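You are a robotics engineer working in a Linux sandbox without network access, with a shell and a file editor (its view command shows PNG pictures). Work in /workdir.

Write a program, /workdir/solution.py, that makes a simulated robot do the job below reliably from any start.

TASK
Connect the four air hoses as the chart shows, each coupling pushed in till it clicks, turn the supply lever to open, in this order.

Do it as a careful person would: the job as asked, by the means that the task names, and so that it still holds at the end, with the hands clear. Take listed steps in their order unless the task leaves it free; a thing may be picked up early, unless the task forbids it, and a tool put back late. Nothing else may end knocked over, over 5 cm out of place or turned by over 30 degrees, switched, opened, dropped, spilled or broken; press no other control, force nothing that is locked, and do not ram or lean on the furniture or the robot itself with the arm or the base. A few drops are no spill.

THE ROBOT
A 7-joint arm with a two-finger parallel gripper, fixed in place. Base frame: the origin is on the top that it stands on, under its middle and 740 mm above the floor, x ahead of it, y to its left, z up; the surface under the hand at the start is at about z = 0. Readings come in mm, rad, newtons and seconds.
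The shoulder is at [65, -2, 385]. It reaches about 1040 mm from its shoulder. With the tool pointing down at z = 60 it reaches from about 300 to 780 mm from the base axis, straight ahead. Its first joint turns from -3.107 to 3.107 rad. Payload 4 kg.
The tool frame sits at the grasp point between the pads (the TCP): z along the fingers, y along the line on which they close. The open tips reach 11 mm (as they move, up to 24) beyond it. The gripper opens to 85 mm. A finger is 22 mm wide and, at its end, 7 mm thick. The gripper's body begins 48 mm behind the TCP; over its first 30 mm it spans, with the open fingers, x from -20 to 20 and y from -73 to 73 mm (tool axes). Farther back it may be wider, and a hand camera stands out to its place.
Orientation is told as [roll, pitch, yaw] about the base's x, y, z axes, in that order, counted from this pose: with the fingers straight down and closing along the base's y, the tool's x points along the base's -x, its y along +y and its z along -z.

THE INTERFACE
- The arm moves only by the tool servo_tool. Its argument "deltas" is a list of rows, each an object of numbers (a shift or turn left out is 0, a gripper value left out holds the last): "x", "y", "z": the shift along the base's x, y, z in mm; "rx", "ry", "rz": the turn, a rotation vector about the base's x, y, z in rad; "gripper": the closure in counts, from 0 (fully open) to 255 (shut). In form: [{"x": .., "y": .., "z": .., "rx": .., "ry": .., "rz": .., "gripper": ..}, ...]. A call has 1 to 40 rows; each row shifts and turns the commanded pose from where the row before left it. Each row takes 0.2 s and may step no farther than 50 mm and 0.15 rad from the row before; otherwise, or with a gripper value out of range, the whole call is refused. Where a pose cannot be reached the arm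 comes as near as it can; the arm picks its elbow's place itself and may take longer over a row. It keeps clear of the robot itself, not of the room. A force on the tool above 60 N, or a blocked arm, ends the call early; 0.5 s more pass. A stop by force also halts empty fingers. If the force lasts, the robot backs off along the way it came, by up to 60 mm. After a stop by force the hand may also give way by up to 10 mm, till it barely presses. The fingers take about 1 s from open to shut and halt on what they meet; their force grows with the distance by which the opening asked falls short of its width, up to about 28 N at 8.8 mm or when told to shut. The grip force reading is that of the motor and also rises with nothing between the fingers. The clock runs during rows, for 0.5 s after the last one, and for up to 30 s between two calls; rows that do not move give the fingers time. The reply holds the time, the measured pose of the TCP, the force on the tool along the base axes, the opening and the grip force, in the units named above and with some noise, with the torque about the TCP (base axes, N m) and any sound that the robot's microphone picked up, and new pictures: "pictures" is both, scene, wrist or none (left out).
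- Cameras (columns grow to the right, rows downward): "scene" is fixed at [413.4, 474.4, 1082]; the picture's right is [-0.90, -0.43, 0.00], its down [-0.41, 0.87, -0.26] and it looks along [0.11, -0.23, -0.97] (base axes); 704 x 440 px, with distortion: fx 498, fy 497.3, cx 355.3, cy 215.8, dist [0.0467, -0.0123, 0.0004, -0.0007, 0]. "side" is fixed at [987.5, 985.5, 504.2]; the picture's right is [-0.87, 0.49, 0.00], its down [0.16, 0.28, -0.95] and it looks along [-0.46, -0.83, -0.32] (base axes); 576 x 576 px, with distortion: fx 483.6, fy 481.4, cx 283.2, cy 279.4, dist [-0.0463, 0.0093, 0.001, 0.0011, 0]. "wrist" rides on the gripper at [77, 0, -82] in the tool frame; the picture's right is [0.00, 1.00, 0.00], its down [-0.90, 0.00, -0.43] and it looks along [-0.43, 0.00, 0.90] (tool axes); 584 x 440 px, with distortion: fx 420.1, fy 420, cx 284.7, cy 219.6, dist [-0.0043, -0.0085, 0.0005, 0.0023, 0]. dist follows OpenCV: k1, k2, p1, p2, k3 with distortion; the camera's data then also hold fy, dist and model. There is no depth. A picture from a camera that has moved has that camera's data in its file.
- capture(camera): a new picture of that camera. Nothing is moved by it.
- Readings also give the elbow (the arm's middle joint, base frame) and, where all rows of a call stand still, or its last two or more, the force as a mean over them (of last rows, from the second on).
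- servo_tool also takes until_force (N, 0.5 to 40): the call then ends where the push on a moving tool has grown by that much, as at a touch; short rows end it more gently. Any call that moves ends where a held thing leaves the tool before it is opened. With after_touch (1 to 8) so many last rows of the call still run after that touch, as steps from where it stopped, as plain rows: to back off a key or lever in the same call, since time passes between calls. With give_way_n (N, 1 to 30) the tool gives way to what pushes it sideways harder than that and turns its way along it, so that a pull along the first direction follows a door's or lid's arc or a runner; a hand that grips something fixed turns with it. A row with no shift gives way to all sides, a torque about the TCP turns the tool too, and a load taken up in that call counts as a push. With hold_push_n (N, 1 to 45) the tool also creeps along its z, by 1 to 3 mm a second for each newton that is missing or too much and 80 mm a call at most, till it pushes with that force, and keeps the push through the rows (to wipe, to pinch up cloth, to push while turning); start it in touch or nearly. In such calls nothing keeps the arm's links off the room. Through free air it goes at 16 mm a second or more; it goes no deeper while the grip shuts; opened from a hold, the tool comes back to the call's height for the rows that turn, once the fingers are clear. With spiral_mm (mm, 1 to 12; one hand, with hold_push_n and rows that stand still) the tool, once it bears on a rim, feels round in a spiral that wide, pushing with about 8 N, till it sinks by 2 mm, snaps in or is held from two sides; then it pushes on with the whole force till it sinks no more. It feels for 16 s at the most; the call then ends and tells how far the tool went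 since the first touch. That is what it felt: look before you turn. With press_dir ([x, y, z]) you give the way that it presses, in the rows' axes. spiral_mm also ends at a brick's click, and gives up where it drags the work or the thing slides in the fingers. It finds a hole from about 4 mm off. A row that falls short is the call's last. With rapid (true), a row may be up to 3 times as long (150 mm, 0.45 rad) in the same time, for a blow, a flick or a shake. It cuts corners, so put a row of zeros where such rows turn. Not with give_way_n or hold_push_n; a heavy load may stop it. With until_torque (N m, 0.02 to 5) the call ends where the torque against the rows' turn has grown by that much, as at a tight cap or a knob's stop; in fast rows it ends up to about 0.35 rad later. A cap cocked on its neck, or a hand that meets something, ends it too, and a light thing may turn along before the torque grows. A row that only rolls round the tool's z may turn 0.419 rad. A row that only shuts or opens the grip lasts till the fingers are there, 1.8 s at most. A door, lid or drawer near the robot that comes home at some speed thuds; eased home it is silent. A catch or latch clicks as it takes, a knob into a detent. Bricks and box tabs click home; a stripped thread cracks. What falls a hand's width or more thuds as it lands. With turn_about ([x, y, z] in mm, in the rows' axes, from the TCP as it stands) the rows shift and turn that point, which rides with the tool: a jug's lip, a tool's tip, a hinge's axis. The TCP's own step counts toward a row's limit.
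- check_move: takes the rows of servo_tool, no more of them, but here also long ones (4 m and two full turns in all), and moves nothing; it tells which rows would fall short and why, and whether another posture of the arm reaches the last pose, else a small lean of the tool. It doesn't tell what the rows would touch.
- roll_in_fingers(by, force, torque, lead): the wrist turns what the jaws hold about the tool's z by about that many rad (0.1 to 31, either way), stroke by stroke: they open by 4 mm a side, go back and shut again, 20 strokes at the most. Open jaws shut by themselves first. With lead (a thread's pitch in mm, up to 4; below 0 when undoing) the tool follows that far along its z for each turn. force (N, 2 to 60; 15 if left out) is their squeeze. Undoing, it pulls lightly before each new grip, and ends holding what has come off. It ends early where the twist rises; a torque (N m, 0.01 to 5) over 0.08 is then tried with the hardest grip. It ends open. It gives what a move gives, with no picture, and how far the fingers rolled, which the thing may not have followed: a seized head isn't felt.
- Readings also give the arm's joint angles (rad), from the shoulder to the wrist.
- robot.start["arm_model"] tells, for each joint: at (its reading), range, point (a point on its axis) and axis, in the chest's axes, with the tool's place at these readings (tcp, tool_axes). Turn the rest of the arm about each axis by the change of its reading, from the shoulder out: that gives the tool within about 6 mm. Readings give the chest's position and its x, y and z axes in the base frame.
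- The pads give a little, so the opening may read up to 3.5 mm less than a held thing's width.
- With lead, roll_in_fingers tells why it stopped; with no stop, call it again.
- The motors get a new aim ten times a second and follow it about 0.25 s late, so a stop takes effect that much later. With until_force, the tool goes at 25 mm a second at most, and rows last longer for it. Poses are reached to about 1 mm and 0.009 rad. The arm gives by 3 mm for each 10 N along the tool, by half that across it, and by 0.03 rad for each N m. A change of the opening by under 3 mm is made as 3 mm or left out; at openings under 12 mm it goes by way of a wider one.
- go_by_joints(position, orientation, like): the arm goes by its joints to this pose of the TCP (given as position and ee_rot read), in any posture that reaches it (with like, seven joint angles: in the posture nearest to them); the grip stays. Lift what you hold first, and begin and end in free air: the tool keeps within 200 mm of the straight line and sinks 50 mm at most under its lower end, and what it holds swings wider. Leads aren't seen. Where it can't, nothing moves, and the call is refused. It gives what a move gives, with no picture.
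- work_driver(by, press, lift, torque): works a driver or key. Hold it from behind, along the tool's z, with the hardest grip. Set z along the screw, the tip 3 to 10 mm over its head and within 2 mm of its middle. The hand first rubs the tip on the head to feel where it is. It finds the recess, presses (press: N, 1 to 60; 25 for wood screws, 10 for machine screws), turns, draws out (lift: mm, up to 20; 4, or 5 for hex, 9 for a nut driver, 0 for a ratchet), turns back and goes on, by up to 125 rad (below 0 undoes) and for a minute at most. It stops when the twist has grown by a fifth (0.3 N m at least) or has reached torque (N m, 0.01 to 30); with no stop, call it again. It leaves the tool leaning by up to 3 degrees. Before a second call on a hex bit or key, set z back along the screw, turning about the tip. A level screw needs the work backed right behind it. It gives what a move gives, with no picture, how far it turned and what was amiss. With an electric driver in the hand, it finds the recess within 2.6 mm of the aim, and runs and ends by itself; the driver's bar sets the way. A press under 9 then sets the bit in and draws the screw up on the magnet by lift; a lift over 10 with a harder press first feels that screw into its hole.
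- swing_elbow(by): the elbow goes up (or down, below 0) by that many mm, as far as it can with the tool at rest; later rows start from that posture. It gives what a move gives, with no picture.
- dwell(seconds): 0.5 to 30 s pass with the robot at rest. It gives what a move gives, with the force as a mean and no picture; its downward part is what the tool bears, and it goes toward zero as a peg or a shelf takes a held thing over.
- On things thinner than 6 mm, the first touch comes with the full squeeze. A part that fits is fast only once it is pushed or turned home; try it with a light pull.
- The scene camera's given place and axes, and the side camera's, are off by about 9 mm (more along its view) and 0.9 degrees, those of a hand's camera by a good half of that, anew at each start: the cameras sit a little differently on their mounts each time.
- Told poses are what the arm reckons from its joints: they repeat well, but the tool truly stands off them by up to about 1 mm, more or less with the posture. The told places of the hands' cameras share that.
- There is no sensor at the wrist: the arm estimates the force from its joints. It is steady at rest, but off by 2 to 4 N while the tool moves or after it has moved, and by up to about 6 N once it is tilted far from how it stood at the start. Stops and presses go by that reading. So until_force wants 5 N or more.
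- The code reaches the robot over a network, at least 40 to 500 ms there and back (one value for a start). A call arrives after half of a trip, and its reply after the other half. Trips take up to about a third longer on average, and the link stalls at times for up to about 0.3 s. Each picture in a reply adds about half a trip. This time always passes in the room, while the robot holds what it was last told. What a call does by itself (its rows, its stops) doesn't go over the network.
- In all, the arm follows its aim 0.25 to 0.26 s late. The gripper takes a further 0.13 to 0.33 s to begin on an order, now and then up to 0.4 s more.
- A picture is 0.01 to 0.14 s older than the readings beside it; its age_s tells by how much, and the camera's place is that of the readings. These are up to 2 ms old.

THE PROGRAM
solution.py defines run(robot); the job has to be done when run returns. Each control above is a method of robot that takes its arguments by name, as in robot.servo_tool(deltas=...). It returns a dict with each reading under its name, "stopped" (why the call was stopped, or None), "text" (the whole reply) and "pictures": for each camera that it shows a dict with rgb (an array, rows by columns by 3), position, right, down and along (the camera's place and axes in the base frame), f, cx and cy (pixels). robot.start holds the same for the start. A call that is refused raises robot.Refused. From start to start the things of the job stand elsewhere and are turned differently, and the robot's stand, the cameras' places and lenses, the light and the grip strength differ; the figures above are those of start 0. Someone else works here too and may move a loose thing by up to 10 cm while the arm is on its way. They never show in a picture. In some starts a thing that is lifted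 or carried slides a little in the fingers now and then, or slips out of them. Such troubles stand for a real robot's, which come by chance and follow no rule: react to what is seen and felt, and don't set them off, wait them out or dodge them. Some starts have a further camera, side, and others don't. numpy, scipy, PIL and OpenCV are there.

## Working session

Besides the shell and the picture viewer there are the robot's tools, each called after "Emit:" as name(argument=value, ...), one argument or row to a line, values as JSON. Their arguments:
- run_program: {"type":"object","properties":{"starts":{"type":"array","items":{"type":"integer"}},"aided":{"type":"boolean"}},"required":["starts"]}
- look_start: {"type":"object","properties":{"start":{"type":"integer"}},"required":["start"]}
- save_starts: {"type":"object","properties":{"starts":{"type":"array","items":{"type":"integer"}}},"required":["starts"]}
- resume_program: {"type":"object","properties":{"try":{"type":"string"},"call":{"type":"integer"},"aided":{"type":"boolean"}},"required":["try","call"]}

Start 0 reads:
time_s: 0.0
position: [196.2, 415.8, 379.0]
ee_rot: [0.0, 0.0, 0.0]
wrist_force: [0.0, 0.0, 0.0]
wrist_torque: [0.0, 0.0, 0.0]
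gripper_width: 85.1
finger_force: 0.1
joint angles: [1.208, 0.335, -0.061, 1.539, 0.021, 1.267, 1.871]
elbow: [114.0, 127.2, 782.1]
chest position: [0.1, -0.1, 384.9]
chest axes: [[1.0, -0.0002, 0.0], [0.0002, 1.0, 0.0], [0.0, 0.0, 1.0]]
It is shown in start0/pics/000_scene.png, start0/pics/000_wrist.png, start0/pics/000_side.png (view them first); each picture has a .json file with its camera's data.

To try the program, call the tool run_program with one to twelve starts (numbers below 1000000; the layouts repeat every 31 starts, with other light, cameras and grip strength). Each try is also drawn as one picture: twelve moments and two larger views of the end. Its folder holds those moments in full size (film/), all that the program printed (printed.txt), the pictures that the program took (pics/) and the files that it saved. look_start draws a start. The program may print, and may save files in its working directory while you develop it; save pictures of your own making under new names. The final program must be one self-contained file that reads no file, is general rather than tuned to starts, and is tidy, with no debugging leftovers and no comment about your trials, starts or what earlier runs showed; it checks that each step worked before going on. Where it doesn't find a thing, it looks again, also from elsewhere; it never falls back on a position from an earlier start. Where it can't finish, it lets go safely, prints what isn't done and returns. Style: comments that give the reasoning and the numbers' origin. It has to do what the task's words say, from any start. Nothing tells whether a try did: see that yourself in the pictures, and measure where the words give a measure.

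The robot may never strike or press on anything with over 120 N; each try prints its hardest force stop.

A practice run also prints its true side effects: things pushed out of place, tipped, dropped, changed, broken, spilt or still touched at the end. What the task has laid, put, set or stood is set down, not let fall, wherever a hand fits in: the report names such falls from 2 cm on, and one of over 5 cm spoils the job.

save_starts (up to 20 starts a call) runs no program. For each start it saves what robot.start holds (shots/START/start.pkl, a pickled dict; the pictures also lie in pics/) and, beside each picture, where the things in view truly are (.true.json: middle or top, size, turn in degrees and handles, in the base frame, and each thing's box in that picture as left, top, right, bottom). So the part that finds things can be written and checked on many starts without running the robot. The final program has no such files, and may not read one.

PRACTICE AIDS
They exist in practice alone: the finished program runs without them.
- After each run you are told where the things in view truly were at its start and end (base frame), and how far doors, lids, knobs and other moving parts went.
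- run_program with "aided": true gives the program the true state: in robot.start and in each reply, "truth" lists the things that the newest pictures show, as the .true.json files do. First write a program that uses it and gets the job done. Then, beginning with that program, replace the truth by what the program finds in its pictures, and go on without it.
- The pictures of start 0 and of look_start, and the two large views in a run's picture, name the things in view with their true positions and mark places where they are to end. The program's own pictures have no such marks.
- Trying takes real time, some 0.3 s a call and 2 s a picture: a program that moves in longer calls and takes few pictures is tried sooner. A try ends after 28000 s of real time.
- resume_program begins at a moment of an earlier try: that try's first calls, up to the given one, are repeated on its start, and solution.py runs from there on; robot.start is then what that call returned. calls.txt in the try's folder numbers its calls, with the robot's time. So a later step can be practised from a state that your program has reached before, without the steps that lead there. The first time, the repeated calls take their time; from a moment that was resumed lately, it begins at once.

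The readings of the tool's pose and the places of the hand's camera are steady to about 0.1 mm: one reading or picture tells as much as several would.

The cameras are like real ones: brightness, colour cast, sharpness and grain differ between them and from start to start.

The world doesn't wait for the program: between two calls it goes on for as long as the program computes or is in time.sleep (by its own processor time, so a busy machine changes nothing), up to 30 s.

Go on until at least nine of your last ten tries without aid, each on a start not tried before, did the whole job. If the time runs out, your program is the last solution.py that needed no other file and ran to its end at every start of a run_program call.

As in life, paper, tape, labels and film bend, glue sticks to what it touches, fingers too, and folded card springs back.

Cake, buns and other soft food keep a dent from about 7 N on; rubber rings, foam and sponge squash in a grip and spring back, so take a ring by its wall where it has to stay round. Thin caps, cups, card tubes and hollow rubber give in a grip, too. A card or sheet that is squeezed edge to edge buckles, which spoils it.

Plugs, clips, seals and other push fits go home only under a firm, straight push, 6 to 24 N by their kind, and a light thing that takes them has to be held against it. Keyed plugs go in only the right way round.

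```bash
cd /workdir; ls -laR . | head -50; cat start0/pics/*.json; nproc; free -g
```

```text
.:
total 16
drwxr-xr-x  4 agent agent 4096 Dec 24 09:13 .
drwxr-xr-x 22 root  root  4096 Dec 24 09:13 ..
drwxr-xr-x  2 agent agent 4096 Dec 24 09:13 pics
drwxr-xr-x  3 agent agent 4096 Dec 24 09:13 start0

./pics:
total 8
drwxr-xr-x 2 agent agent 4096 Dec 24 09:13 .
drwxr-xr-x 4 agent agent 4096 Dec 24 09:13 ..

./start0:
total 12
drwxr-xr-x 3 agent agent 4096 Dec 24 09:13 .
drwxr-xr-x 4 agent agent 4096 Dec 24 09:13 ..
drwxr-xr-x 2 agent agent 4096 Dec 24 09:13 pics

./start0/pics:
total 1148
drwxr-xr-x 2 agent agent   4096 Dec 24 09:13 .
drwxr-xr-x 3 agent agent   4096 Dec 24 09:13 ..
-rw-r--r-- 1 agent agent    276 Jan  1  1970 000_scene.json
-rw-r--r-- 1 agent agent 469845 Jan  1  1970 000_scene.png
-rw-r--r-- 1 agent agent    270 Jan  1  1970 000_side.json
-rw-r--r-- 1 agent agent 372283 Jan  1  1970 000_side.png
-rw-r--r-- 1 agent agent    271 Jan  1  1970 000_wrist.json
-rw-r--r-- 1 agent agent 307266 Jan  1  1970 000_wrist.png
{"position": [413.4, 474.4, 1082.0], "right": [-0.9047, -0.4261, 0.0], "down": [-0.4117, 0.8741, -0.2577], "along": [0.1098, -0.2331, -0.9662], "f": 498.0, "cx": 355.3, "cy": 215.8, "fy": 497.3, "dist": [0.0467, -0.0123, 0.0004, -0.0007, 0], "model": "radial", "age_s": 0.033}{"position": [987.5, 985.5, 504.2], "right": [-0.8717, 0.49, 0.0], "down": [0.1565, 0.2784, -0.9476], "along": [-0.4644, -0.8261, -0.3193], "f": 483.6, "cx": 283.2, "cy": 279.4, "fy": 481.4, "dist": [-0.0463, 0.0093, 0.001, 0.0011, 0], "model": "radial", "age_s": 0.045}{"position": [118.8, 416.4, 460.6], "right": [0.0001, 1.0, -0.0001], "down": [0.903, -0.0001, 0.4296], "along": [0.4296, -0.0002, -0.903], "f": 420.1, "cx": 284.7, "cy": 219.6, "fy": 420.0, "dist": [-0.0043, -0.0085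, 0.0005, 0.0023, 0], "model": "radial", "age_s": 0.033}2
               total        used        free      shared  buff/cache   available
Mem:               3           0           3           0           0           3
Swap:              0           0           0
```

View /workdir/start0/pics/000_scene.png

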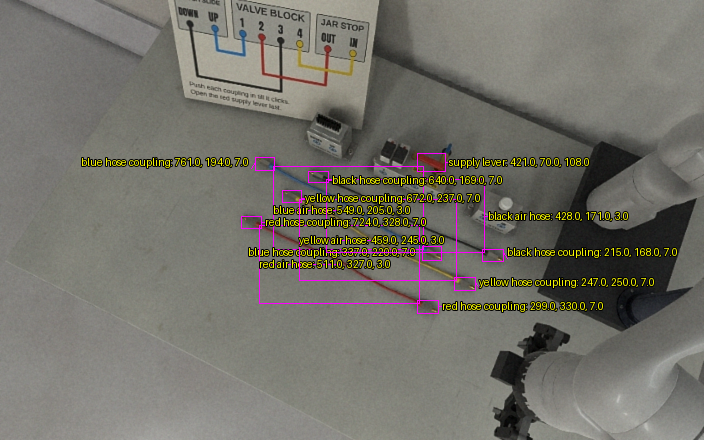

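View /workdir/start0/pics/000_wrist.png

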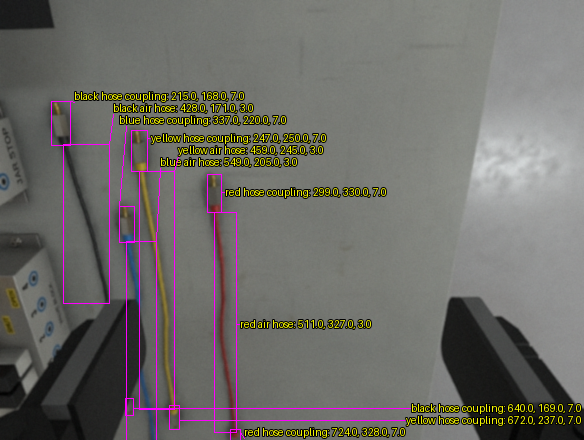

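View /workdir/start0/pics/000_side.png

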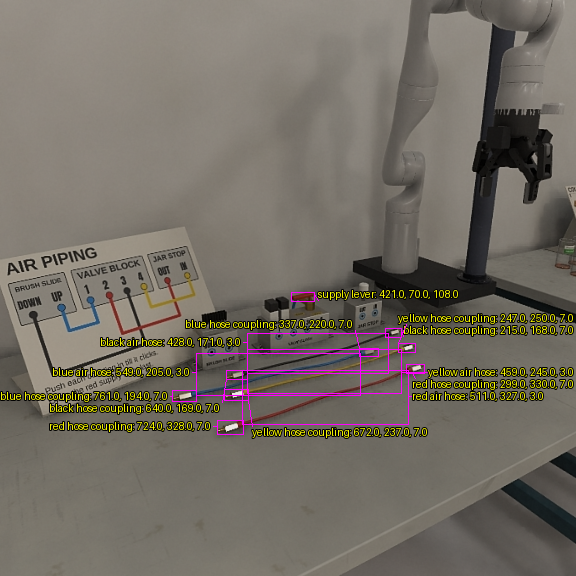

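Emit:
save_starts(
  starts=[0,1,2,3,4,5,6,7,8,9,10,11,12,13,14,15,16,17,18,19],
)

```text
shots/0: start.pkl, pics/000_scene.true.json, pics/000_wrist.true.json, pics/000_side.true.json
shots/1: start.pkl, pics/000_scene.true.json, pics/000_wrist.true.json, pics/000_side.true.json
shots/2: start.pkl, pics/000_scene.true.json, pics/000_wrist.true.json, pics/000_side.true.json
shots/3: start.pkl, pics/000_scene.true.json, pics/000_wrist.true.json, pics/000_side.true.json
shots/4: start.pkl, pics/000_scene.true.json, pics/000_wrist.true.json, pics/000_side.true.json
shots/5: start.pkl, pics/000_scene.true.json, pics/000_wrist.true.json, pics/000_side.true.json
shots/6: start.pkl, pics/000_scene.true.json, pics/000_wrist.true.json, pics/000_side.true.json
shots/7: start.pkl, pics/000_scene.true.json, pics/000_wrist.true.json, pics/000_side.true.json
shots/8: start.pkl, pics/000_scene.true.json, pics/000_wrist.true.json, pics/000_side.true.json
shots/9: start.pkl, pics/000_scene.true.json, pics/000_wrist.true.json, pics/000_side.true.json
shots/10: start.pkl, pics/000_scene.true.json, pics/000_wrist.true.json, pics/000_side.true.json
shots/11: start.pkl, pics/000_scene.true.json, pics/000_wrist.true.json, pics/000_side.true.json
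shots/12: start.pkl, pics/000_scene.true.json, pics/000_wrist.true.json, pics/000_side.true.json
shots/13: start.pkl, pics/000_scene.true.json, pics/000_wrist.true.json, pics/000_side.true.json
shots/14: start.pkl, pics/000_scene.true.json, pics/000_wrist.true.json, pics/000_side.true.json
shots/15: start.pkl, pics/000_scene.true.json, pics/000_wrist.true.json, pics/000_side.true.json
shots/16: start.pkl, pics/000_scene.true.json, pics/000_wrist.true.json, pics/000_side.true.json
shots/17: start.pkl, pics/000_scene.true.json, pics/000_wrist.true.json, pics/000_side.true.json
shots/18: start.pkl, pics/000_scene.true.json, pics/000_wrist.true.json, pics/000_side.true.json
shots/19: start.pkl, pics/000_scene.true.json, pics/000_wrist.true.json, pics/000_side.true.json
```

```bash
cd /workdir; ls -R shots/0 shots/1 pics | head -50; cat shots/0/pics/000_scene.true.json; python3 -c "
import pickle
d=pickle.load(open('shots/0/start.pkl','rb'))
for k,v in d.items():
    if k=='pictures':
        for c,p in v.items(): print(c,{a:(b if a!='rgb' else b.shape) for a,b in p.items()})
    else: print(k,repr(v))
import cv2,scipy,numpy,sys; print(cv2.__version__,scipy.__version__,numpy.__version__,sys.version)
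"; pip list 2>/dev/null; which gcc g++ cc; fc-list | head
```

```text
pics:

shots/0:
pics
start.pkl

shots/0/pics:
000_scene.json
000_scene.png
000_scene.true.json
000_side.json
000_side.png
000_side.true.json
000_wrist.json
000_wrist.png
000_wrist.true.json

shots/1:
pics
start.pkl

shots/1/pics:
000_scene.json
000_scene.png
000_scene.true.json
000_side.json
000_side.png
000_side.true.json
000_wrist.json
000_wrist.png
000_wrist.true.json
{"time_s": 0.0, "things": [{"name": "blue air hose", "centre": [549.0, 205.0, 3.0], "corners": [[741.0, 196.0, 6.0], [357.0, 219.0, 6.0], [357.0, 219.0, 6.0], [741.0, 196.0, 6.0]], "top_z": 6.0, "box": [273, 166, 423, 249]}, {"name": "blue hose coupling", "centre": [761.0, 194.0, 7.0], "size": [15.0, 13.0, 45.0], "yaw": -93.0, "tilt": 90, "foot_top_z": [-3.0, 16.0], "box": [255, 157, 274, 170]}, {"name": "blue hose coupling", "centre": [337.0, 220.0, 7.0], "size": [15.0, 13.0, 45.0], "yaw": -93.0, "tilt": 90, "foot_top_z": [-3.0, 16.0], "box": [422, 246, 441, 260]}, {"name": "black air hose", "centre": [428.0, 171.0, 3.0], "corners": [[620.0, 169.0, 6.0], [620.0, 169.0, 6.0], [236.0, 168.0, 6.0], [236.0, 168.0, 6.0]], "top_z": 6.0, "box": [326, 179, 484, 252]}, {"name": "black hose coupling", "centre": [640.0, 169.0, 7.0], "size": [15.0, 13.0, 45.0], "yaw": -90.0, "tilt": 90, "foot_top_z": [-3.0, 16.0], "box": [308, 171, 328, 182]}, {"name": "black hose coupling", "centre": [215.0, 168.0, 7.0], "size": [15.0, 13.0, 45.0], "yaw": -90.0, "tilt": 90, "foot_top_z": [-3.0, 16.0], "box": [482, 249, 503, 261]}, {"name": "red air hose", "centre": [511.0, 327.0, 3.0], "corners": [[704.0, 328.0, 6.0], [704.0, 328.0, 6.0], [320.0, 330.0, 6.0], [320.0, 330.0, 6.0]], "top_z": 6.0, "box": [259, 225, 419, 303]}, {"name": "red hose coupling", "centre":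 [724.0, 328.0, 7.0], "size": [15.0, 13.0, 45.0], "yaw": -90.0, "tilt": 90, "foot_top_z": [-3.0, 16.0], "box": [241, 216, 261, 228]}, {"name": "red hose coupling", "centre": [299.0, 330.0, 7.0], "size": [15.0, 13.0, 45.0], "yaw": -90.0, "tilt": 90, "foot_top_z": [-3.0, 16.0], "box": [417, 300, 438, 313]}, {"name": "yellow air hose", "centre": [459.0, 245.0, 3.0], "corners": [[651.0, 238.0, 6.0], [267.0, 249.0, 6.0], [267.0, 249.0, 6.0], [651.0, 238.0, 6.0]], "top_z": 6.0, "box": [299, 199, 456, 280]}, {"name": "yellow hose coupling", "centre": [672.0, 237.0, 7.0], "size": [15.0, 13.0, 45.0], "yaw": -92.0, "tilt": 90, "foot_top_z": [-3.0, 16.0], "box": [282, 190, 301, 202]}, {"name": "yellow hose coupling", "centre": [247.0, 250.0, 7.0], "size": [15.0, 13.0, 45.0], "yaw": -92.0, "tilt": 90, "foot_top_z": [-3.0, 16.0], "box": [454, 277, 475, 290]}, {"name": "supply lever", "centre": [421.0, 70.0, 108.0], "handles": [[434.0, 70.0, 108.0]], "moves": "turns", "axis": [0.0, 0.0, 1.0], "pivot": [400.0, 70.0, 104.0], "now": 0.0, "shut_open": [0.0, 90.0], "box": [417, 153, 445, 171]}]}stopped None
text 'time_s: 0.0\nposition: [196.2, 415.8, 379.0]\nee_rot: [0.0, 0.0, 0.0]\nwrist_force: [0.0, 0.0, 0.0]\nwrist_torque: [0.0, 0.0, 0.0]\ngripper_width: 85.1\nfinger_force: 0.1\njoint angles: [1.208, 0.335, -0.061, 1.539, 0.021, 1.267, 1.871]\nelbow: [114.0, 127.2, 782.1]\nchest position: [0.1, -0.1, 384.9]\nchest axes: [[1.0, -0.0002, 0.0], [0.0002, 1.0, 0.0], [0.0, 0.0, 1.0]]'
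time_s 0.0
position [196.2, 415.8, 379.0]
ee_rot [0.0, 0.0, 0.0]
wrist_force [0.0, 0.0, 0.0]
wrist_torque [0.0, 0.0, 0.0]
gripper_width 85.1
finger_force 0.1
joint angles [1.208, 0.335, -0.061, 1.539, 0.021, 1.267, 1.871]
elbow [114.0, 127.2, 782.1]
chest position [0.1, -0.1, 384.9]
chest axes [[1.0, -0.0002, 0.0], [0.0002, 1.0, 0.0], [0.0, 0.0, 1.0]]
scene {'position': array([ 413.4,  474.4, 1082. ]), 'right': array([-0.9047, -0.4261,  0.    ]), 'down': array([-0.4117,  0.8741, -0.2577]), 'along': array([ 0.1098, -0.2331, -0.9662]), 'f': 498.0, 'cx': 355.3, 'cy': 215.8, 'fy': 497.3, 'dist': array([ 0.0467, -0.0123,  0.0004, -0.0007,  0.    ]), 'model': 'radial', 'age_s': 0.033, 'rgb': (440, 704, 3)}
wrist {'position': array([118.8, 416.4, 460.6]), 'right': array([ 1.e-04,  1.e+00, -1.e-04]), 'down': array([ 9.030e-01, -1.000e-04,  4.296e-01]), 'along': array([ 4.296e-01, -2.000e-04, -9.030e-01]), 'f': 420.1, 'cx': 284.7, 'cy': 219.6, 'fy': 420.0, 'dist': array([-0.0043, -0.0085,  0.0005,  0.0023,  0.    ]), 'model': 'radial', 'age_s': 0.033, 'rgb': (440, 584, 3)}
side {'position': array([987.5, 985.5, 504.2]), 'right': array([-0.8717,  0.49  ,  0.    ]), 'down': array([ 0.1565,  0.2784, -0.9476]), 'along': array([-0.4644, -0.8261, -0.3193]), 'f': 483.6, 'cx': 283.2, 'cy': 279.4, 'fy': 481.4, 'dist': array([-0.0463,  0.0093,  0.001 ,  0.0011,  0.    ]), 'model': 'radial', 'age_s': 0.045, 'rgb': (576, 576, 3)}
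arm_model {'at': [1.20724, 0.3351, -0.06144, 1.53921, 0.02077, 1.26781, 1.87082], 'range': [[-3.05433, 3.05433], [-2.19911, 2.19911], [-3.05433, 3.05433], [0.03491, 2.53073], [-3.05433, 3.05433], [-2.04204, 2.04204], [-3.05433, 3.05433]], 'point': [[60.0, 0.0, -128.3], [65.0, -1.9, 0.0], [95.6, 60.5, 198.7], [114.1, 127.1, 397.5], [166.7, 319.1, 335.5], [196.3, 415.8, 303.9], [196.1, 415.9, 136.4]], 'axis': [[0.0, 0.0, 1.0], [-0.9347, 0.3556, 0.0], [-0.117, -0.3074, -0.9444], [-0.9535, 0.3007, 0.0202], [-0.2813, -0.9121, 0.2983], [-0.9555, 0.2948, 0.0004], [0.0003, -0.0002, 1.0]], 'slides': [False, False, False, False, False, False, False], 'tcp': [196.0, 415.9, -5.6], 'tool_axes': [[-1.0, -0.0008, 0.0003], [-0.0008, 1.0, 0.0002], [-0.0003, 0.0002, -1.0]]}
4.12.0 1.16.1 2.3.5 3.13.15 (main, Aug  5 2026, 12:25:43) [GCC 15.3.0]which: no gcc in (/usr/local/sbin:/usr/local/bin:/usr/sbin:/usr/bin:/sbin:/bin)
which: no g++ in (/usr/local/sbin:/usr/local/bin:/usr/sbin:/usr/bin:/sbin:/bin)
which: no cc in (/usr/local/sbin:/usr/local/bin:/usr/sbin:/usr/bin:/sbin:/bin)
bash: fc-list: command not found
```

```bash
cd /workdir; mkdir -p v; cat > mont.py <<'E'
import sys,cv2,numpy as np
def mont(files,cols,out,scale=1.0):
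    ims=[cv2.imread(f) if isinstance(f,str) else f for f in files]
    h=max(i.shape[0] for i in ims); w=max(i.shape[1] for i in ims)
    rows=(len(ims)+cols-1)//cols
    M=np.zeros((rows*h,cols*w,3),np.uint8)
    for k,i in enumerate(ims):
        M[k//cols*h:k//cols*h+i.shape[0],k%cols*w:k%cols*w+i.shape[1]]=i
    if scale!=1: M=cv2.resize(M,None,fx=scale,fy=scale,interpolation=cv2.INTER_CUBIC if scale>1 else cv2.INTER_AREA)
    cv2.imwrite(out,M)
if __name__=='__main__':
    mont(sys.argv[4:],int(sys.argv[2]),sys.argv[1],float(sys.argv[3]))
E
python3 mont.py v/a.png 2 1 shots/{0,1,2,3,4,5}/pics/000_scene.png;python3 mont.py v/b.png 3 1 shots/{0,1,2,3,4,5}/pics/000_side.png; python3 -c "
import pickle
for i in range(20):
    d=pickle.load(open(f'shots/{i}/start.pkl','rb'))
    print(i,d['position'],d['ee_rot'],d['chest position'],d['pictures']['scene']['position'],list(d['pictures']),d['joint angles'])
"
```

```text
0 [196.2, 415.8, 379.0] [0.0, 0.0, 0.0] [0.1, -0.1, 384.9] [ 413.4  474.4 1082. ] ['scene', 'wrist', 'side'] [1.208, 0.335, -0.061, 1.539, 0.021, 1.267, 1.871]
1 [201.2, 379.9, 367.5] [0.0, 0.0, 0.0] [0.1, -0.0, 384.8] [ 699.3  513.9 1154.4] ['scene', 'wrist', 'side'] [1.138, 0.274, -0.096, 1.669, 0.028, 1.203, 1.901]
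2 [395.6, 181.4, 404.6] [0.0, -0.002, 0.0] [0.0, -0.1, 384.8] [ 636.8   87.  1187.2] ['scene', 'wrist', 'side'] [-0.115, 0.269, -0.782, 1.635, 0.195, 1.316, 2.442]
3 [513.0, 130.2, 386.8] [-0.003, -0.002, 0.007] [0.0, 0.1, 384.7] [ 664.6  467.3 1131.6] ['scene', 'wrist', 'side'] [-0.232, 0.543, -0.864, 1.386, 0.414, 1.4, 2.519]
4 [297.8, 395.4, 392.7] [0.0, 0.0, 0.0] [0.1, -0.1, 384.8] [ 763.7  474.8 1144. ] ['scene', 'wrist', 'side'] [0.998, 0.38, -0.044, 1.428, 0.016, 1.335, 2.1]
5 [321.8, 307.8, 386.6] [0.0, 0.0, 0.0] [0.0, 0.1, 384.7] [ 856.4  561.5 1136.8] ['scene', 'wrist', 'side'] [0.771, 0.257, -0.117, 1.627, 0.031, 1.26, 2.248]
6 [378.7, -260.4, 441.0] [0.0, -0.001, -0.002] [0.1, 0.0, 385.0] [ 783.8  381.  1156.1] ['scene', 'wrist', 'side'] [-0.515, 0.237, 0.229, 1.475, -0.056, 1.435, -2.398]
7 [483.4, 178.5, 411.5] [0.0, 0.0, 0.0] [-0.2, 0.0, 384.7] [ 655.5   12.7 1143.4] ['scene', 'wrist', 'side'] [-0.033, 0.447, -0.681, 1.37, 0.279, 1.422, 2.501]
8 [313.3, 301.2, 411.3] [0.0, 0.0, 0.0] [0.2, 0.1, 384.8] [ 700.7  637.1 1124. ] ['scene', 'wrist', 'side'] [0.805, 0.215, -0.08, 1.599, 0.017, 1.328, 2.253]
9 [428.8, -72.7, 446.1] [-0.002, 0.002, 0.0] [-0.1, 0.1, 384.6] [ 669.6  478.  1174.7] ['scene', 'wrist', 'side'] [0.607, 0.208, 1.005, 1.583, -0.176, 1.449, -2.731]
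10 [296.1, 351.5, 397.6] [0.0, 0.0, 0.0] [0.1, 0.2, 384.8] [ 902.1  559.  1142.6] ['scene', 'wrist', 'side'] [0.939, 0.29, -0.051, 1.541, 0.016, 1.309, 2.15]
11 [423.2, -179.7, 382.5] [0.0, 0.0, 0.0] [0.1, 0.0, 384.8] [ 838.1  298.4 1175.4] ['scene', 'wrist', 'side'] [0.038, 0.284, 0.66, 1.653, -0.182, 1.265, -2.485]
12 [421.5, 15.0, 429.1] [-0.002, 0.0, 0.0] [-0.1, -0.1, 384.7] [ 650.6  397.8 1145.1] ['scene', 'wrist', 'side'] [2.131, -0.674, 1.351, 1.674, 0.658, 1.627, 2.344]
13 [382.3, 172.5, 418.0] [0.0, 0.0, 0.0] [-0.1, 0.2, 384.8] [ 458.5  474.5 1127.4] ['scene', 'wrist', 'side'] [-0.134, 0.211, -0.763, 1.646, 0.148, 1.344, 2.491]
14 [440.5, -107.0, 370.5] [0.0, -0.002, 0.0] [-0.1, -0.0, 384.7] [ 492.2  366.9 1137.6] ['scene', 'wrist', 'side'] [0.529, 0.367, 1.107, 1.721, -0.342, 1.267, -2.485]
15 [455.2, 114.9, 467.9] [0.0, 0.0, 0.002] [0.1, -0.1, 384.8] [ 740.6  624.9 1438.2] ['scene', 'wrist', 'side'] [-0.326, 0.347, -0.888, 1.368, 0.267, 1.55, 2.606]
16 [303.1, 346.2, 432.8] [0.002, 0.0, 0.0] [0.0, 0.1, 384.8] [ 401.5  211.9 1193.6] ['scene', 'wrist', 'side'] [0.955, 0.269, 0.0, 1.456, -0.002, 1.415, 2.187]
17 [469.3, 44.5, 424.8] [0.0, 0.002, 0.0] [-0.2, -0.2, 384.9] [ 871.6  235.1 1166.7] ['scene', 'wrist', 'side'] [-0.567, 0.4, -0.993, 1.487, 0.335, 1.438, 2.709]
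18 [445.2, 311.6, 403.6] [0.002, 0.0, 0.0] [-0.2, 0.0, 384.9] [ 821.8  395.  1092.8] ['scene', 'wrist', 'side'] [0.59, 0.463, -0.147, 1.271, 0.065, 1.412, 2.41]
19 [501.1, -70.3, 413.4] [0.0, 0.0, 0.0] [-0.0, -0.0, 384.8] [ 613.8  247.5 1152. ] ['scene', 'wrist', 'side'] [0.433, 0.415, 0.906, 1.449, -0.326, 1.435, -2.667]
```

View /workdir/v/a.png

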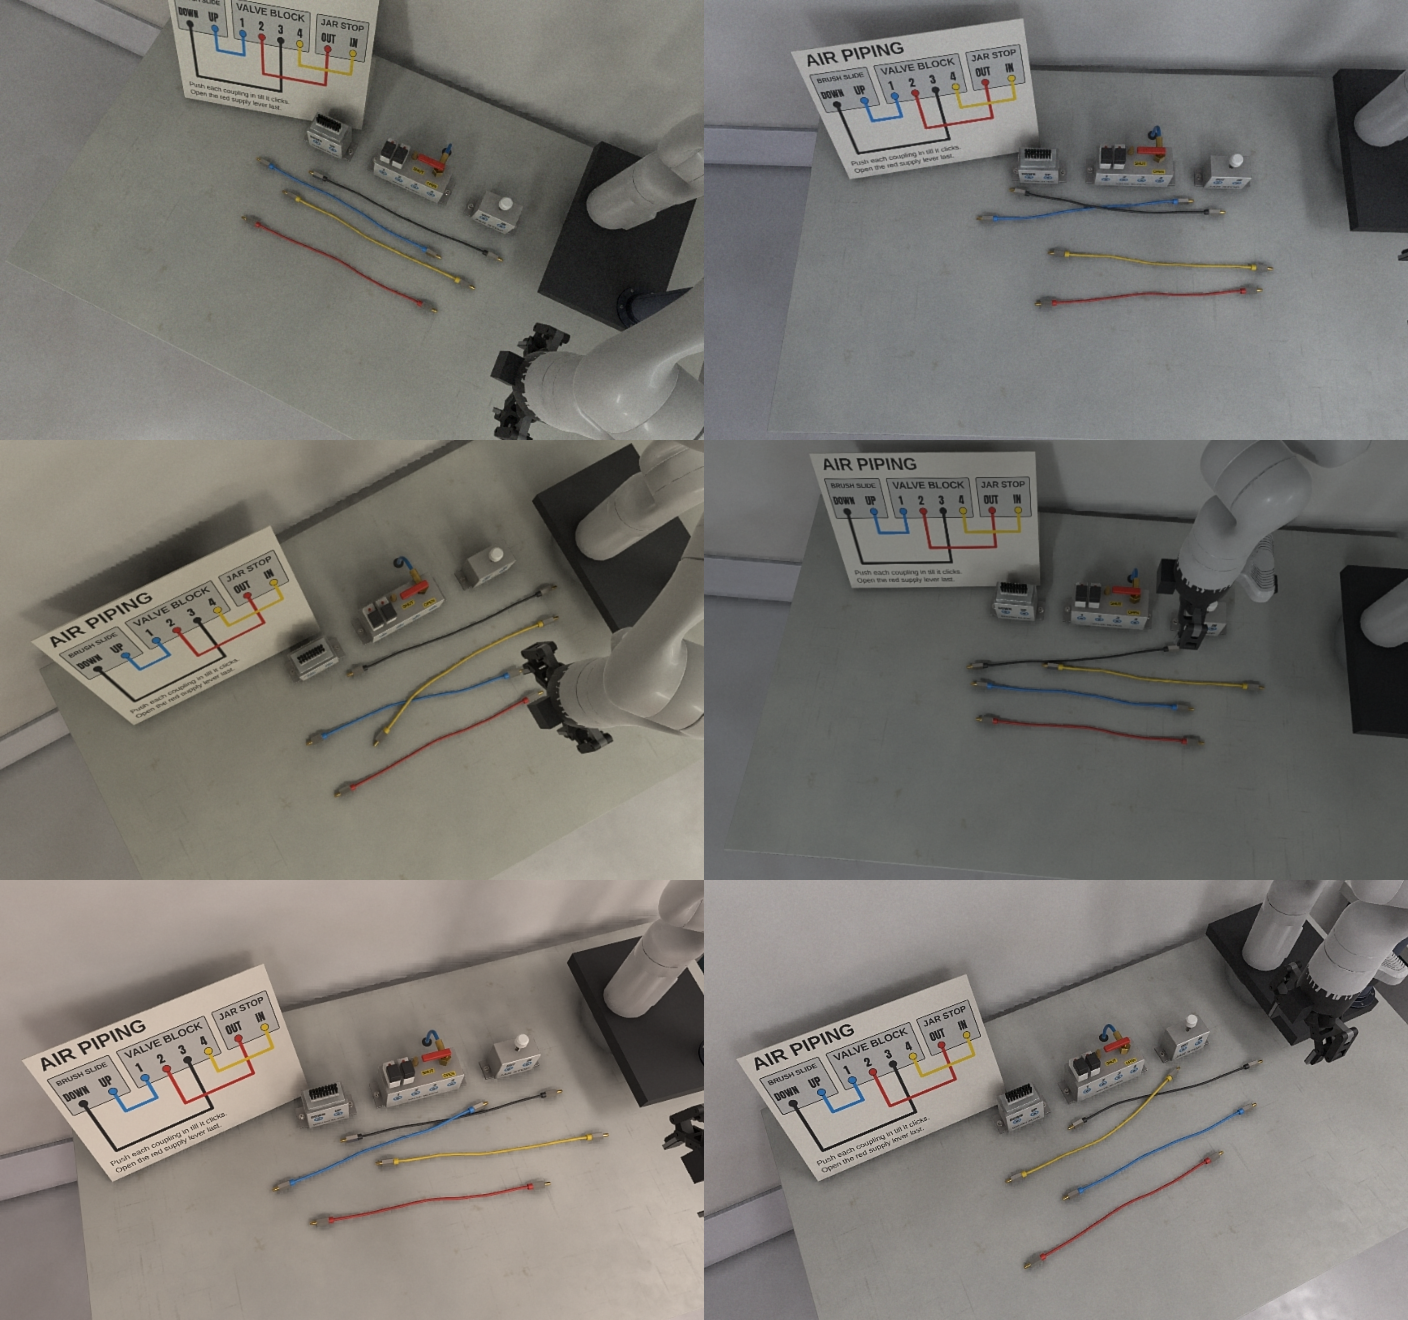

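View /workdir/v/b.png

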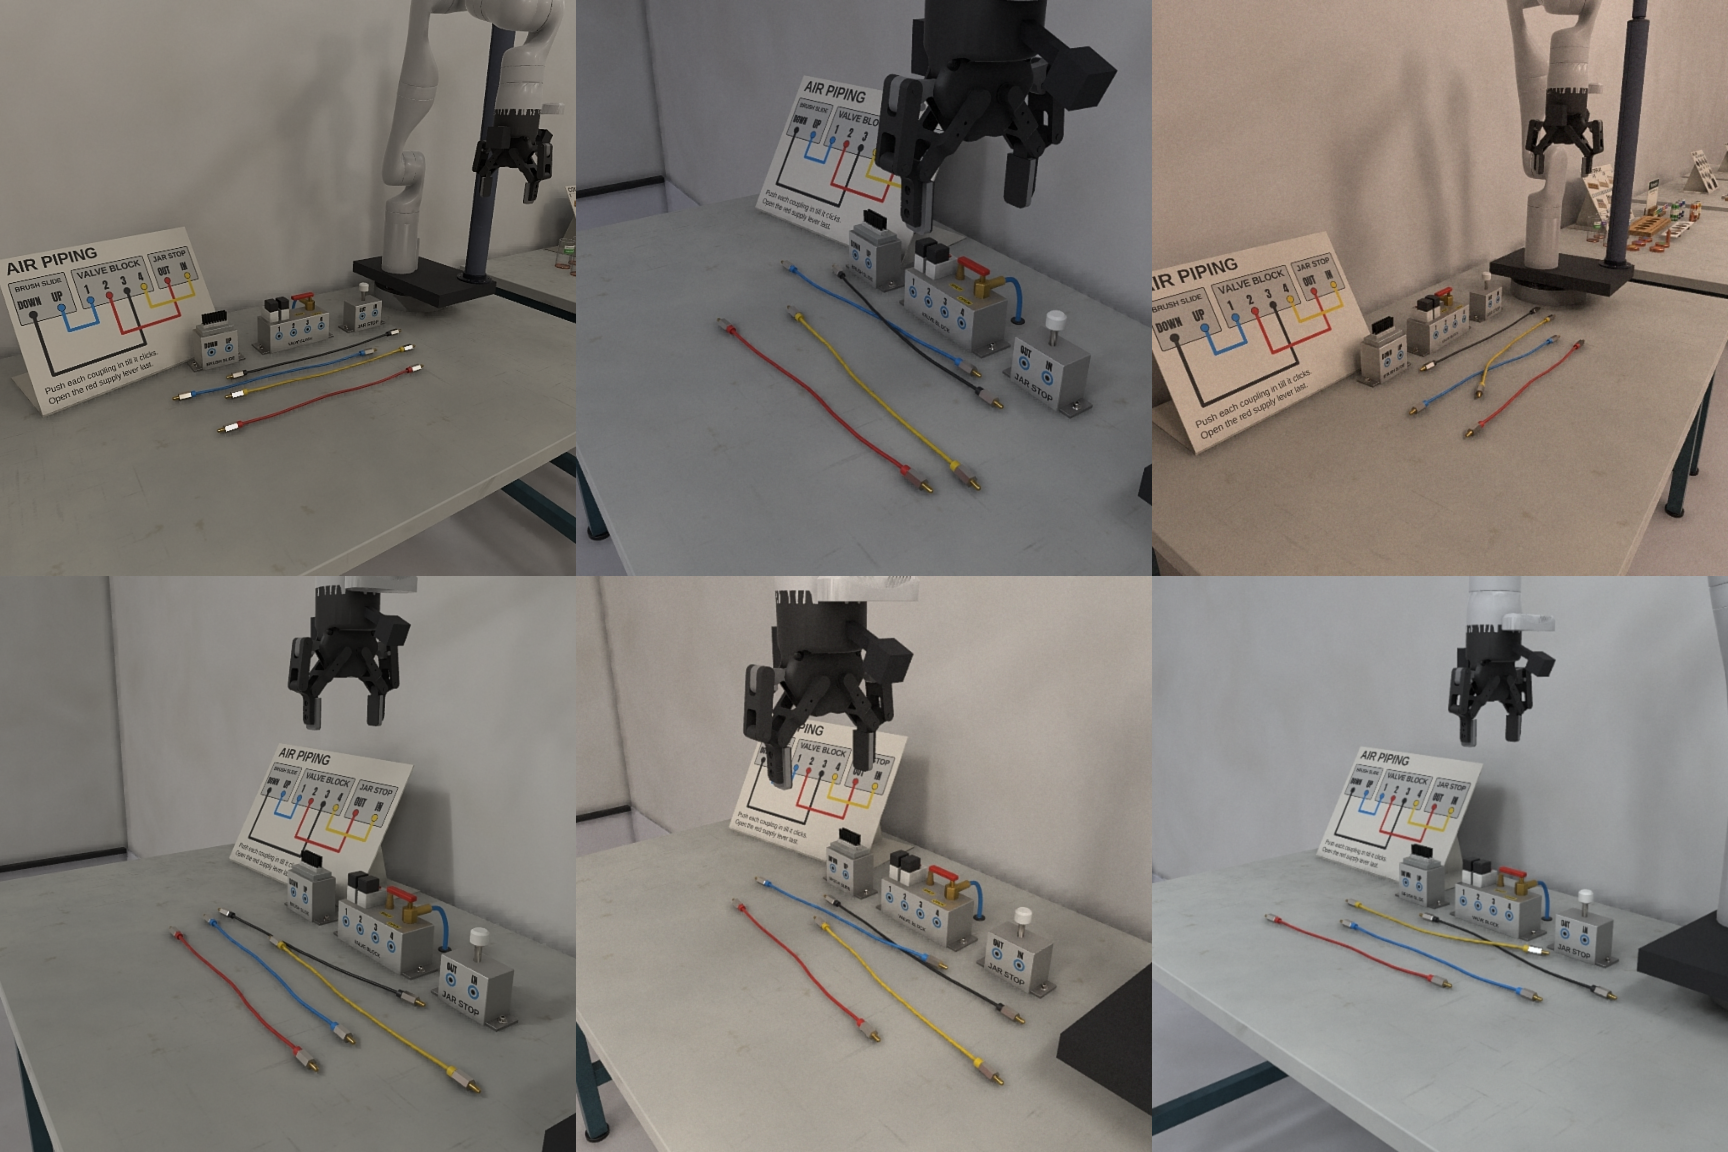

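Emit:
save_starts(
  starts=[20,21,22,23,24,25,26,27,28,29,30,31,32,33,62],
)

```text
shots/20: start.pkl, pics/000_scene.true.json, pics/000_wrist.true.json, pics/000_side.true.json
shots/21: start.pkl, pics/000_scene.true.json, pics/000_wrist.true.json, pics/000_side.true.json
shots/22: start.pkl, pics/000_scene.true.json, pics/000_wrist.true.json, pics/000_side.true.json
shots/23: start.pkl, pics/000_scene.true.json, pics/000_wrist.true.json, pics/000_side.true.json
shots/24: start.pkl, pics/000_scene.true.json, pics/000_wrist.true.json, pics/000_side.true.json
shots/25: start.pkl, pics/000_scene.true.json, pics/000_wrist.true.json, pics/000_side.true.json
shots/26: start.pkl, pics/000_scene.true.json, pics/000_wrist.true.json, pics/000_side.true.json
shots/27: start.pkl, pics/000_scene.true.json, pics/000_wrist.true.json, pics/000_side.true.json
shots/28: start.pkl, pics/000_scene.true.json, pics/000_wrist.true.json, pics/000_side.true.json
shots/29: start.pkl, pics/000_scene.true.json, pics/000_wrist.true.json, pics/000_side.true.json
shots/30: start.pkl, pics/000_scene.true.json, pics/000_wrist.true.json, pics/000_side.true.json
shots/31: start.pkl, pics/000_scene.true.json, pics/000_wrist.true.json, pics/000_side.true.json
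shots/32: start.pkl, pics/000_scene.true.json, pics/000_wrist.true.json, pics/000_side.true.json
shots/33: start.pkl, pics/000_scene.true.json, pics/000_wrist.true.json, pics/000_side.true.json
shots/62: start.pkl, pics/000_scene.true.json, pics/000_wrist.true.json, pics/000_side.true.json
```

```bash
cd /workdir; python3 mont.py v/a.png 3 0.9 shots/{6,7,8,9,10,11,12,13,14,15,16,17}/pics/000_scene.png; python3 mont.py v/b.png 3 0.9 shots/{18,19,20,21,22,23,24,25,26,27,28,29,30,31,32}/pics/000_scene.png; python3 -c "
import json,glob,pickle
for i in list(range(34))+[62]:
    T={}
    for f in glob.glob(f'shots/{i}/pics/*.true.json'):
        for t in json.load(open(f))['things']:
            T[(t['name'],tuple(t['centre']))]=t
    s=''
    for k in sorted(T):
        t=T[k]
        if 'coupling' in k[0]: s+=' %s(%d,%d,%d;%d)'%(k[0][:3],*k[1],t.get('yaw',999))
        elif 'lever' in k[0]: s=' LEV%s %s'%(t['pivot'],t['handles'])+s
        elif 'air hose' not in k[0]: s+=k[0]
    print(i,len(glob.glob(f'shots/{i}/pics/*.png')),s)
"
```

```text
0 3  LEV[400.0, 70.0, 104.0] [[434.0, 70.0, 108.0]] bla(215,168,7;-90) bla(640,169,7;-90) blu(337,220,7;-93) blu(761,194,7;-93) red(299,330,7;-90) red(724,328,7;-90) yel(247,250,7;-92) yel(672,237,7;-92)
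1 3  LEV[500.0, 70.0, 104.0] [[534.0, 70.0, 108.0]] bla(370,166,7;-89) bla(792,133,7;-101) blu(436,143,7;-87) blu(858,195,7;-87) red(303,332,7;-85) red(726,372,7;-85) yel(278,284,7;-92) yel(703,267,7;-92)
2 3  LEV[400.0, -80.0, 104.0] [[434.0, -80.0, 108.0]] bla(163,38,7;-96) bla(586,-4,7;-96) blu(307,153,7;-101) blu(724,77,7;-93) red(298,212,7;-92) red(723,194,7;-92) yel(193,94,7;-98) yel(608,136,7;-70)
3 3  LEV[550.0, -30.0, 104.0] [[584.0, -30.0, 108.0]] bla(452,49,7;-79) bla(870,126,7;-79) blu(431,179,7;-92) blu(856,166,7;-92) red(410,249,7;-91) red(835,241,7;-91) yel(286,121,7;-91) yel(711,112,7;-91)
4 3  LEV[450.0, 20.0, 104.0] [[484.0, 20.0, 108.0]] bla(242,123,7;-92) bla(667,106,7;-92) blu(397,111,7;-85) blu(819,163,7;-83) red(342,296,7;-96) red(765,250,7;-96) yel(192,234,7;-98) yel(612,172,7;-98)
5 3  LEV[450.0, 70.0, 104.0] [[484.0, 70.0, 108.0]] bla(182,197,7;-94) bla(603,158,7;-85) blu(255,283,7;-89) blu(680,291,7;-89) red(380,346,7;-86) red(803,378,7;-86) yel(355,140,7;-73) yel(769,210,7;-91)
6 3  LEV[450.0, -80.0, 104.0] [[484.0, -80.0, 108.0]] bla(204,28,7;-91) bla(629,18,7;-91) blu(156,164,7;-96) blu(579,161,7;-83) red(347,164,7;-99) red(764,88,7;-96) yel(359,64,7;-83) yel(773,158,7;-75)
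7 3  LEV[400.0, -30.0, 104.0] [[434.0, -30.0, 108.0]] bla(219,51,7;-92) bla(644,39,7;-92) blu(155,182,7;-88) blu(580,194,7;-88) red(251,269,7;-99) red(670,199,7;-99) yel(156,121,7;-90) yel(581,120,7;-90)
8 3  LEV[450.0, 120.0, 104.0] [[484.0, 120.0, 108.0]] bla(275,202,7;-86) bla(699,234,7;-86) blu(205,338,7;-101) blu(624,267,7;-99) red(307,361,7;-84) red(730,402,7;-84) yel(357,324,7;-98) yel(780,285,7;-94)
9 3  LEV[400.0, 20.0, 104.0] [[434.0, 20.0, 108.0]] bla(145,212,7;-106) bla(548,77,7;-120) blu(347,95,7;-88) blu(772,118,7;-87) red(197,314,7;-91) red(622,303,7;-91) yel(262,157,7;-89) yel(686,170,7;-89)
10 3  LEV[550.0, 70.0, 104.0] [[584.0, 70.0, 108.0]] bla(537,217,7;-106) bla(941,86,7;-107) blu(317,172,7;-69) blu(726,288,7;-74) red(342,341,7;-85) red(765,376,7;-85) yel(384,182,8;73) yel(808,166,7;-89)
11 3  LEV[500.0, -30.0, 104.0] [[534.0, -30.0, 108.0]] bla(394,54,7;-83) bla(816,107,7;-83) blu(226,203,7;-90) blu(651,206,7;-90) red(278,274,7;-94) red(702,247,7;-94) yel(311,94,7;-81) yel(731,159,7;-81)
12 3  LEV[450.0, -30.0, 104.0] [[484.0, -30.0, 108.0]] bla(356,104,7;-91) bla(781,98,7;-91) blu(188,231,7;-96) blu(611,186,7;-96) red(229,312,7;-100) red(647,237,7;-100) yel(357,43,7;-89) yel(782,50,7;-89)
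13 3  LEV[350.0, 70.0, 104.0] [[384.0, 70.0, 108.0]] bla(192,130,7;-81) bla(612,197,7;-81) blu(285,232,7;-68) blu(701,294,7;-89) red(150,367,7;-88) red(575,382,7;-88) yel(123,309,7;-96) yel(543,246,7;-98)
14 3  LEV[500.0, 20.0, 104.0] [[534.0, 20.0, 108.0]] bla(231,154,7;-100) bla(650,83,7;-100) blu(226,215,7;-84) blu(631,115,7;-118) red(470,290,7;-105) red(880,177,7;-105) yel(345,171,7;-69) yel(762,225,7;97)
15 3  LEV[450.0, 20.0, 104.0] [[484.0, 20.0, 108.0]] bla(390,62,7;-77) bla(803,161,7;-77) blu(183,157,7;-79) blu(600,234,7;-82) red(349,265,7;-93) red(774,244,7;-94) yel(289,120,7;-79) yel(706,202,7;-79)
16 3  LEV[350.0, 20.0, 104.0] [[384.0, 20.0, 108.0]] bla(320,150,7;-101) bla(737,69,7;-101) blu(70,235,7;-93) blu(494,216,7;-93) red(176,325,7;-95) red(600,286,7;-95) yel(139,72,7;-87) yel(563,93,7;-87)
17 3  LEV[500.0, -80.0, 104.0] [[534.0, -80.0, 108.0]] bla(412,-20,7;-71) bla(823,56,7;-97) blu(247,31,7;-77) blu(662,119,7;-78) red(325,185,7;-89) red(750,193,7;-89) yel(341,41,7;-89) yel(759,-17,7;82)
18 3  LEV[450.0, -30.0, 104.0] [[484.0, -30.0, 108.0]] bla(304,73,7;-86) bla(728,102,7;-86) blu(227,232,7;-95) blu(649,185,7;-97) red(299,211,7;-91) red(724,225,7;-88) yel(372,55,7;-87) yel(797,76,7;-87)
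19 3  LEV[550.0, 20.0, 104.0] [[584.0, 20.0, 108.0]] bla(381,81,7;-83) bla(803,134,7;-83) blu(327,255,7;-94) blu(751,228,7;-94) red(311,297,7;-86) red(735,329,7;-86) yel(350,194,7;-91) yel(775,190,7;-91)
20 3  LEV[500.0, 20.0, 104.0] [[534.0, 20.0, 108.0]] bla(373,312,7;-148) bla(731,150,7;-88) blu(376,232,7;-95) blu(799,187,7;-96) red(419,368,7;-104) red(832,265,7;-104) yel(223,117,7;-78) yel(639,133,7;75)
21 3  LEV[450.0, -30.0, 104.0] [[484.0, -30.0, 108.0]] bla(336,20,7;-74) bla(750,77,7;-99) blu(382,165,7;-96) blu(804,118,7;-96) red(174,208,7;-83) red(596,257,7;-83) yel(203,134,7;-105) yel(612,19,7;-108)
22 3  LEV[400.0, -80.0, 104.0] [[434.0, -80.0, 108.0]] bla(284,62,7;-84) bla(701,13,7;-99) blu(335,5,7;-85) blu(750,93,7;-81) red(139,149,7;-75) red(549,262,7;-75) yel(148,68,7;-86) yel(571,100,7;-91)
23 3  LEV[500.0, 20.0, 104.0] [[534.0, 20.0, 108.0]] bla(237,169,7;-92) bla(660,138,7;-94) blu(444,218,7;-107) blu(856,111,7;-105) red(390,359,7;-101) red(807,279,7;-101) yel(377,202,7;-89) yel(802,217,7;-88)
24 3  LEV[450.0, 70.0, 104.0] [[484.0, 70.0, 108.0]] bla(335,138,7;-76) bla(750,225,7;-82) blu(158,312,7;-95) blu(581,274,7;-95) red(284,321,7;-85) red(708,357,7;-85) yel(185,181,7;-80) yel(602,141,7;-99)
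25 3  LEV[450.0, 70.0, 104.0] [[484.0, 70.0, 108.0]] bla(208,166,7;-89) bla(632,172,7;-89) blu(187,234,7;-80) blu(605,308,7;-80) red(269,387,7;-99) red(689,322,7;-99) yel(371,230,7;-88) yel(796,248,7;-88)
26 3  LEV[500.0, 70.0, 104.0] [[534.0, 70.0, 108.0]] bla(325,123,7;-86) bla(749,150,7;-86) blu(434,150,7;-83) blu(855,204,7;-83) red(378,328,7;-81) red(797,395,7;-81) yel(301,201,7;-84) yel(724,248,7;-84)
27 3  LEV[450.0, 120.0, 104.0] [[484.0, 120.0, 108.0]] bla(204,158,7;-71) bla(621,166,7;-94) blu(208,338,7;-91) blu(633,330,7;-91) red(370,364,7;-88) red(794,381,7;-88) yel(393,168,7;-86) yel(807,261,7;-77)
28 3  LEV[450.0, 20.0, 104.0] [[484.0, 20.0, 108.0]] bla(380,62,7;-83) bla(801,116,7;-83) blu(182,124,7;-90) blu(607,124,7;-90) red(263,244,7;-87) red(687,269,7;-87) yel(222,203,7;-93) yel(646,179,7;-93)
29 3  LEV[400.0, 20.0, 104.0] [[434.0, 20.0, 108.0]] bla(150,60,7;-80) bla(569,122,7;-78) blu(171,309,7;-97) blu(590,249,7;-92) red(214,225,7;117) red(627,260,7;-103) yel(254,102,7;-89) yel(678,106,7;-84)
30 3  LEV[500.0, 70.0, 104.0] [[534.0, 70.0, 108.0]] bla(445,170,7;-96) bla(869,144,7;-89) blu(252,349,7;-98) blu(671,283,7;-98) red(341,308,7;-79) red(760,379,7;-84) yel(438,125,7;-80) yel(849,221,7;-87)
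31 3  LEV[400.0, 70.0, 104.0] [[434.0, 70.0, 108.0]] bla(215,168,7;-90) bla(640,169,7;-90) blu(337,220,7;-93) blu(761,194,7;-93) red(299,330,7;-90) red(724,328,7;-90) yel(247,250,7;-92) yel(672,237,7;-92)
32 3  LEV[500.0, 70.0, 104.0] [[534.0, 70.0, 108.0]] bla(370,166,7;-89) bla(792,133,7;-101) blu(436,143,7;-87) blu(858,195,7;-87) red(303,332,7;-85) red(726,372,7;-85) yel(278,284,7;-92) yel(703,267,7;-92)
33 3  LEV[400.0, -80.0, 104.0] [[434.0, -80.0, 108.0]] bla(163,38,7;-96) bla(586,-4,7;-96) blu(307,153,7;-101) blu(724,77,7;-93)piping chart red(298,212,7;-92) red(723,194,7;-92) yel(193,94,7;-98) yel(608,136,7;-70)
62 3  LEV[400.0, 70.0, 104.0] [[434.0, 70.0, 108.0]] bla(215,168,7;-90) bla(640,170,7;-90) blu(337,220,7;-93) blu(761,195,7;-93) red(299,330,7;-90) red(724,329,7;-90) yel(247,250,7;-92) yel(672,237,7;-92)
```

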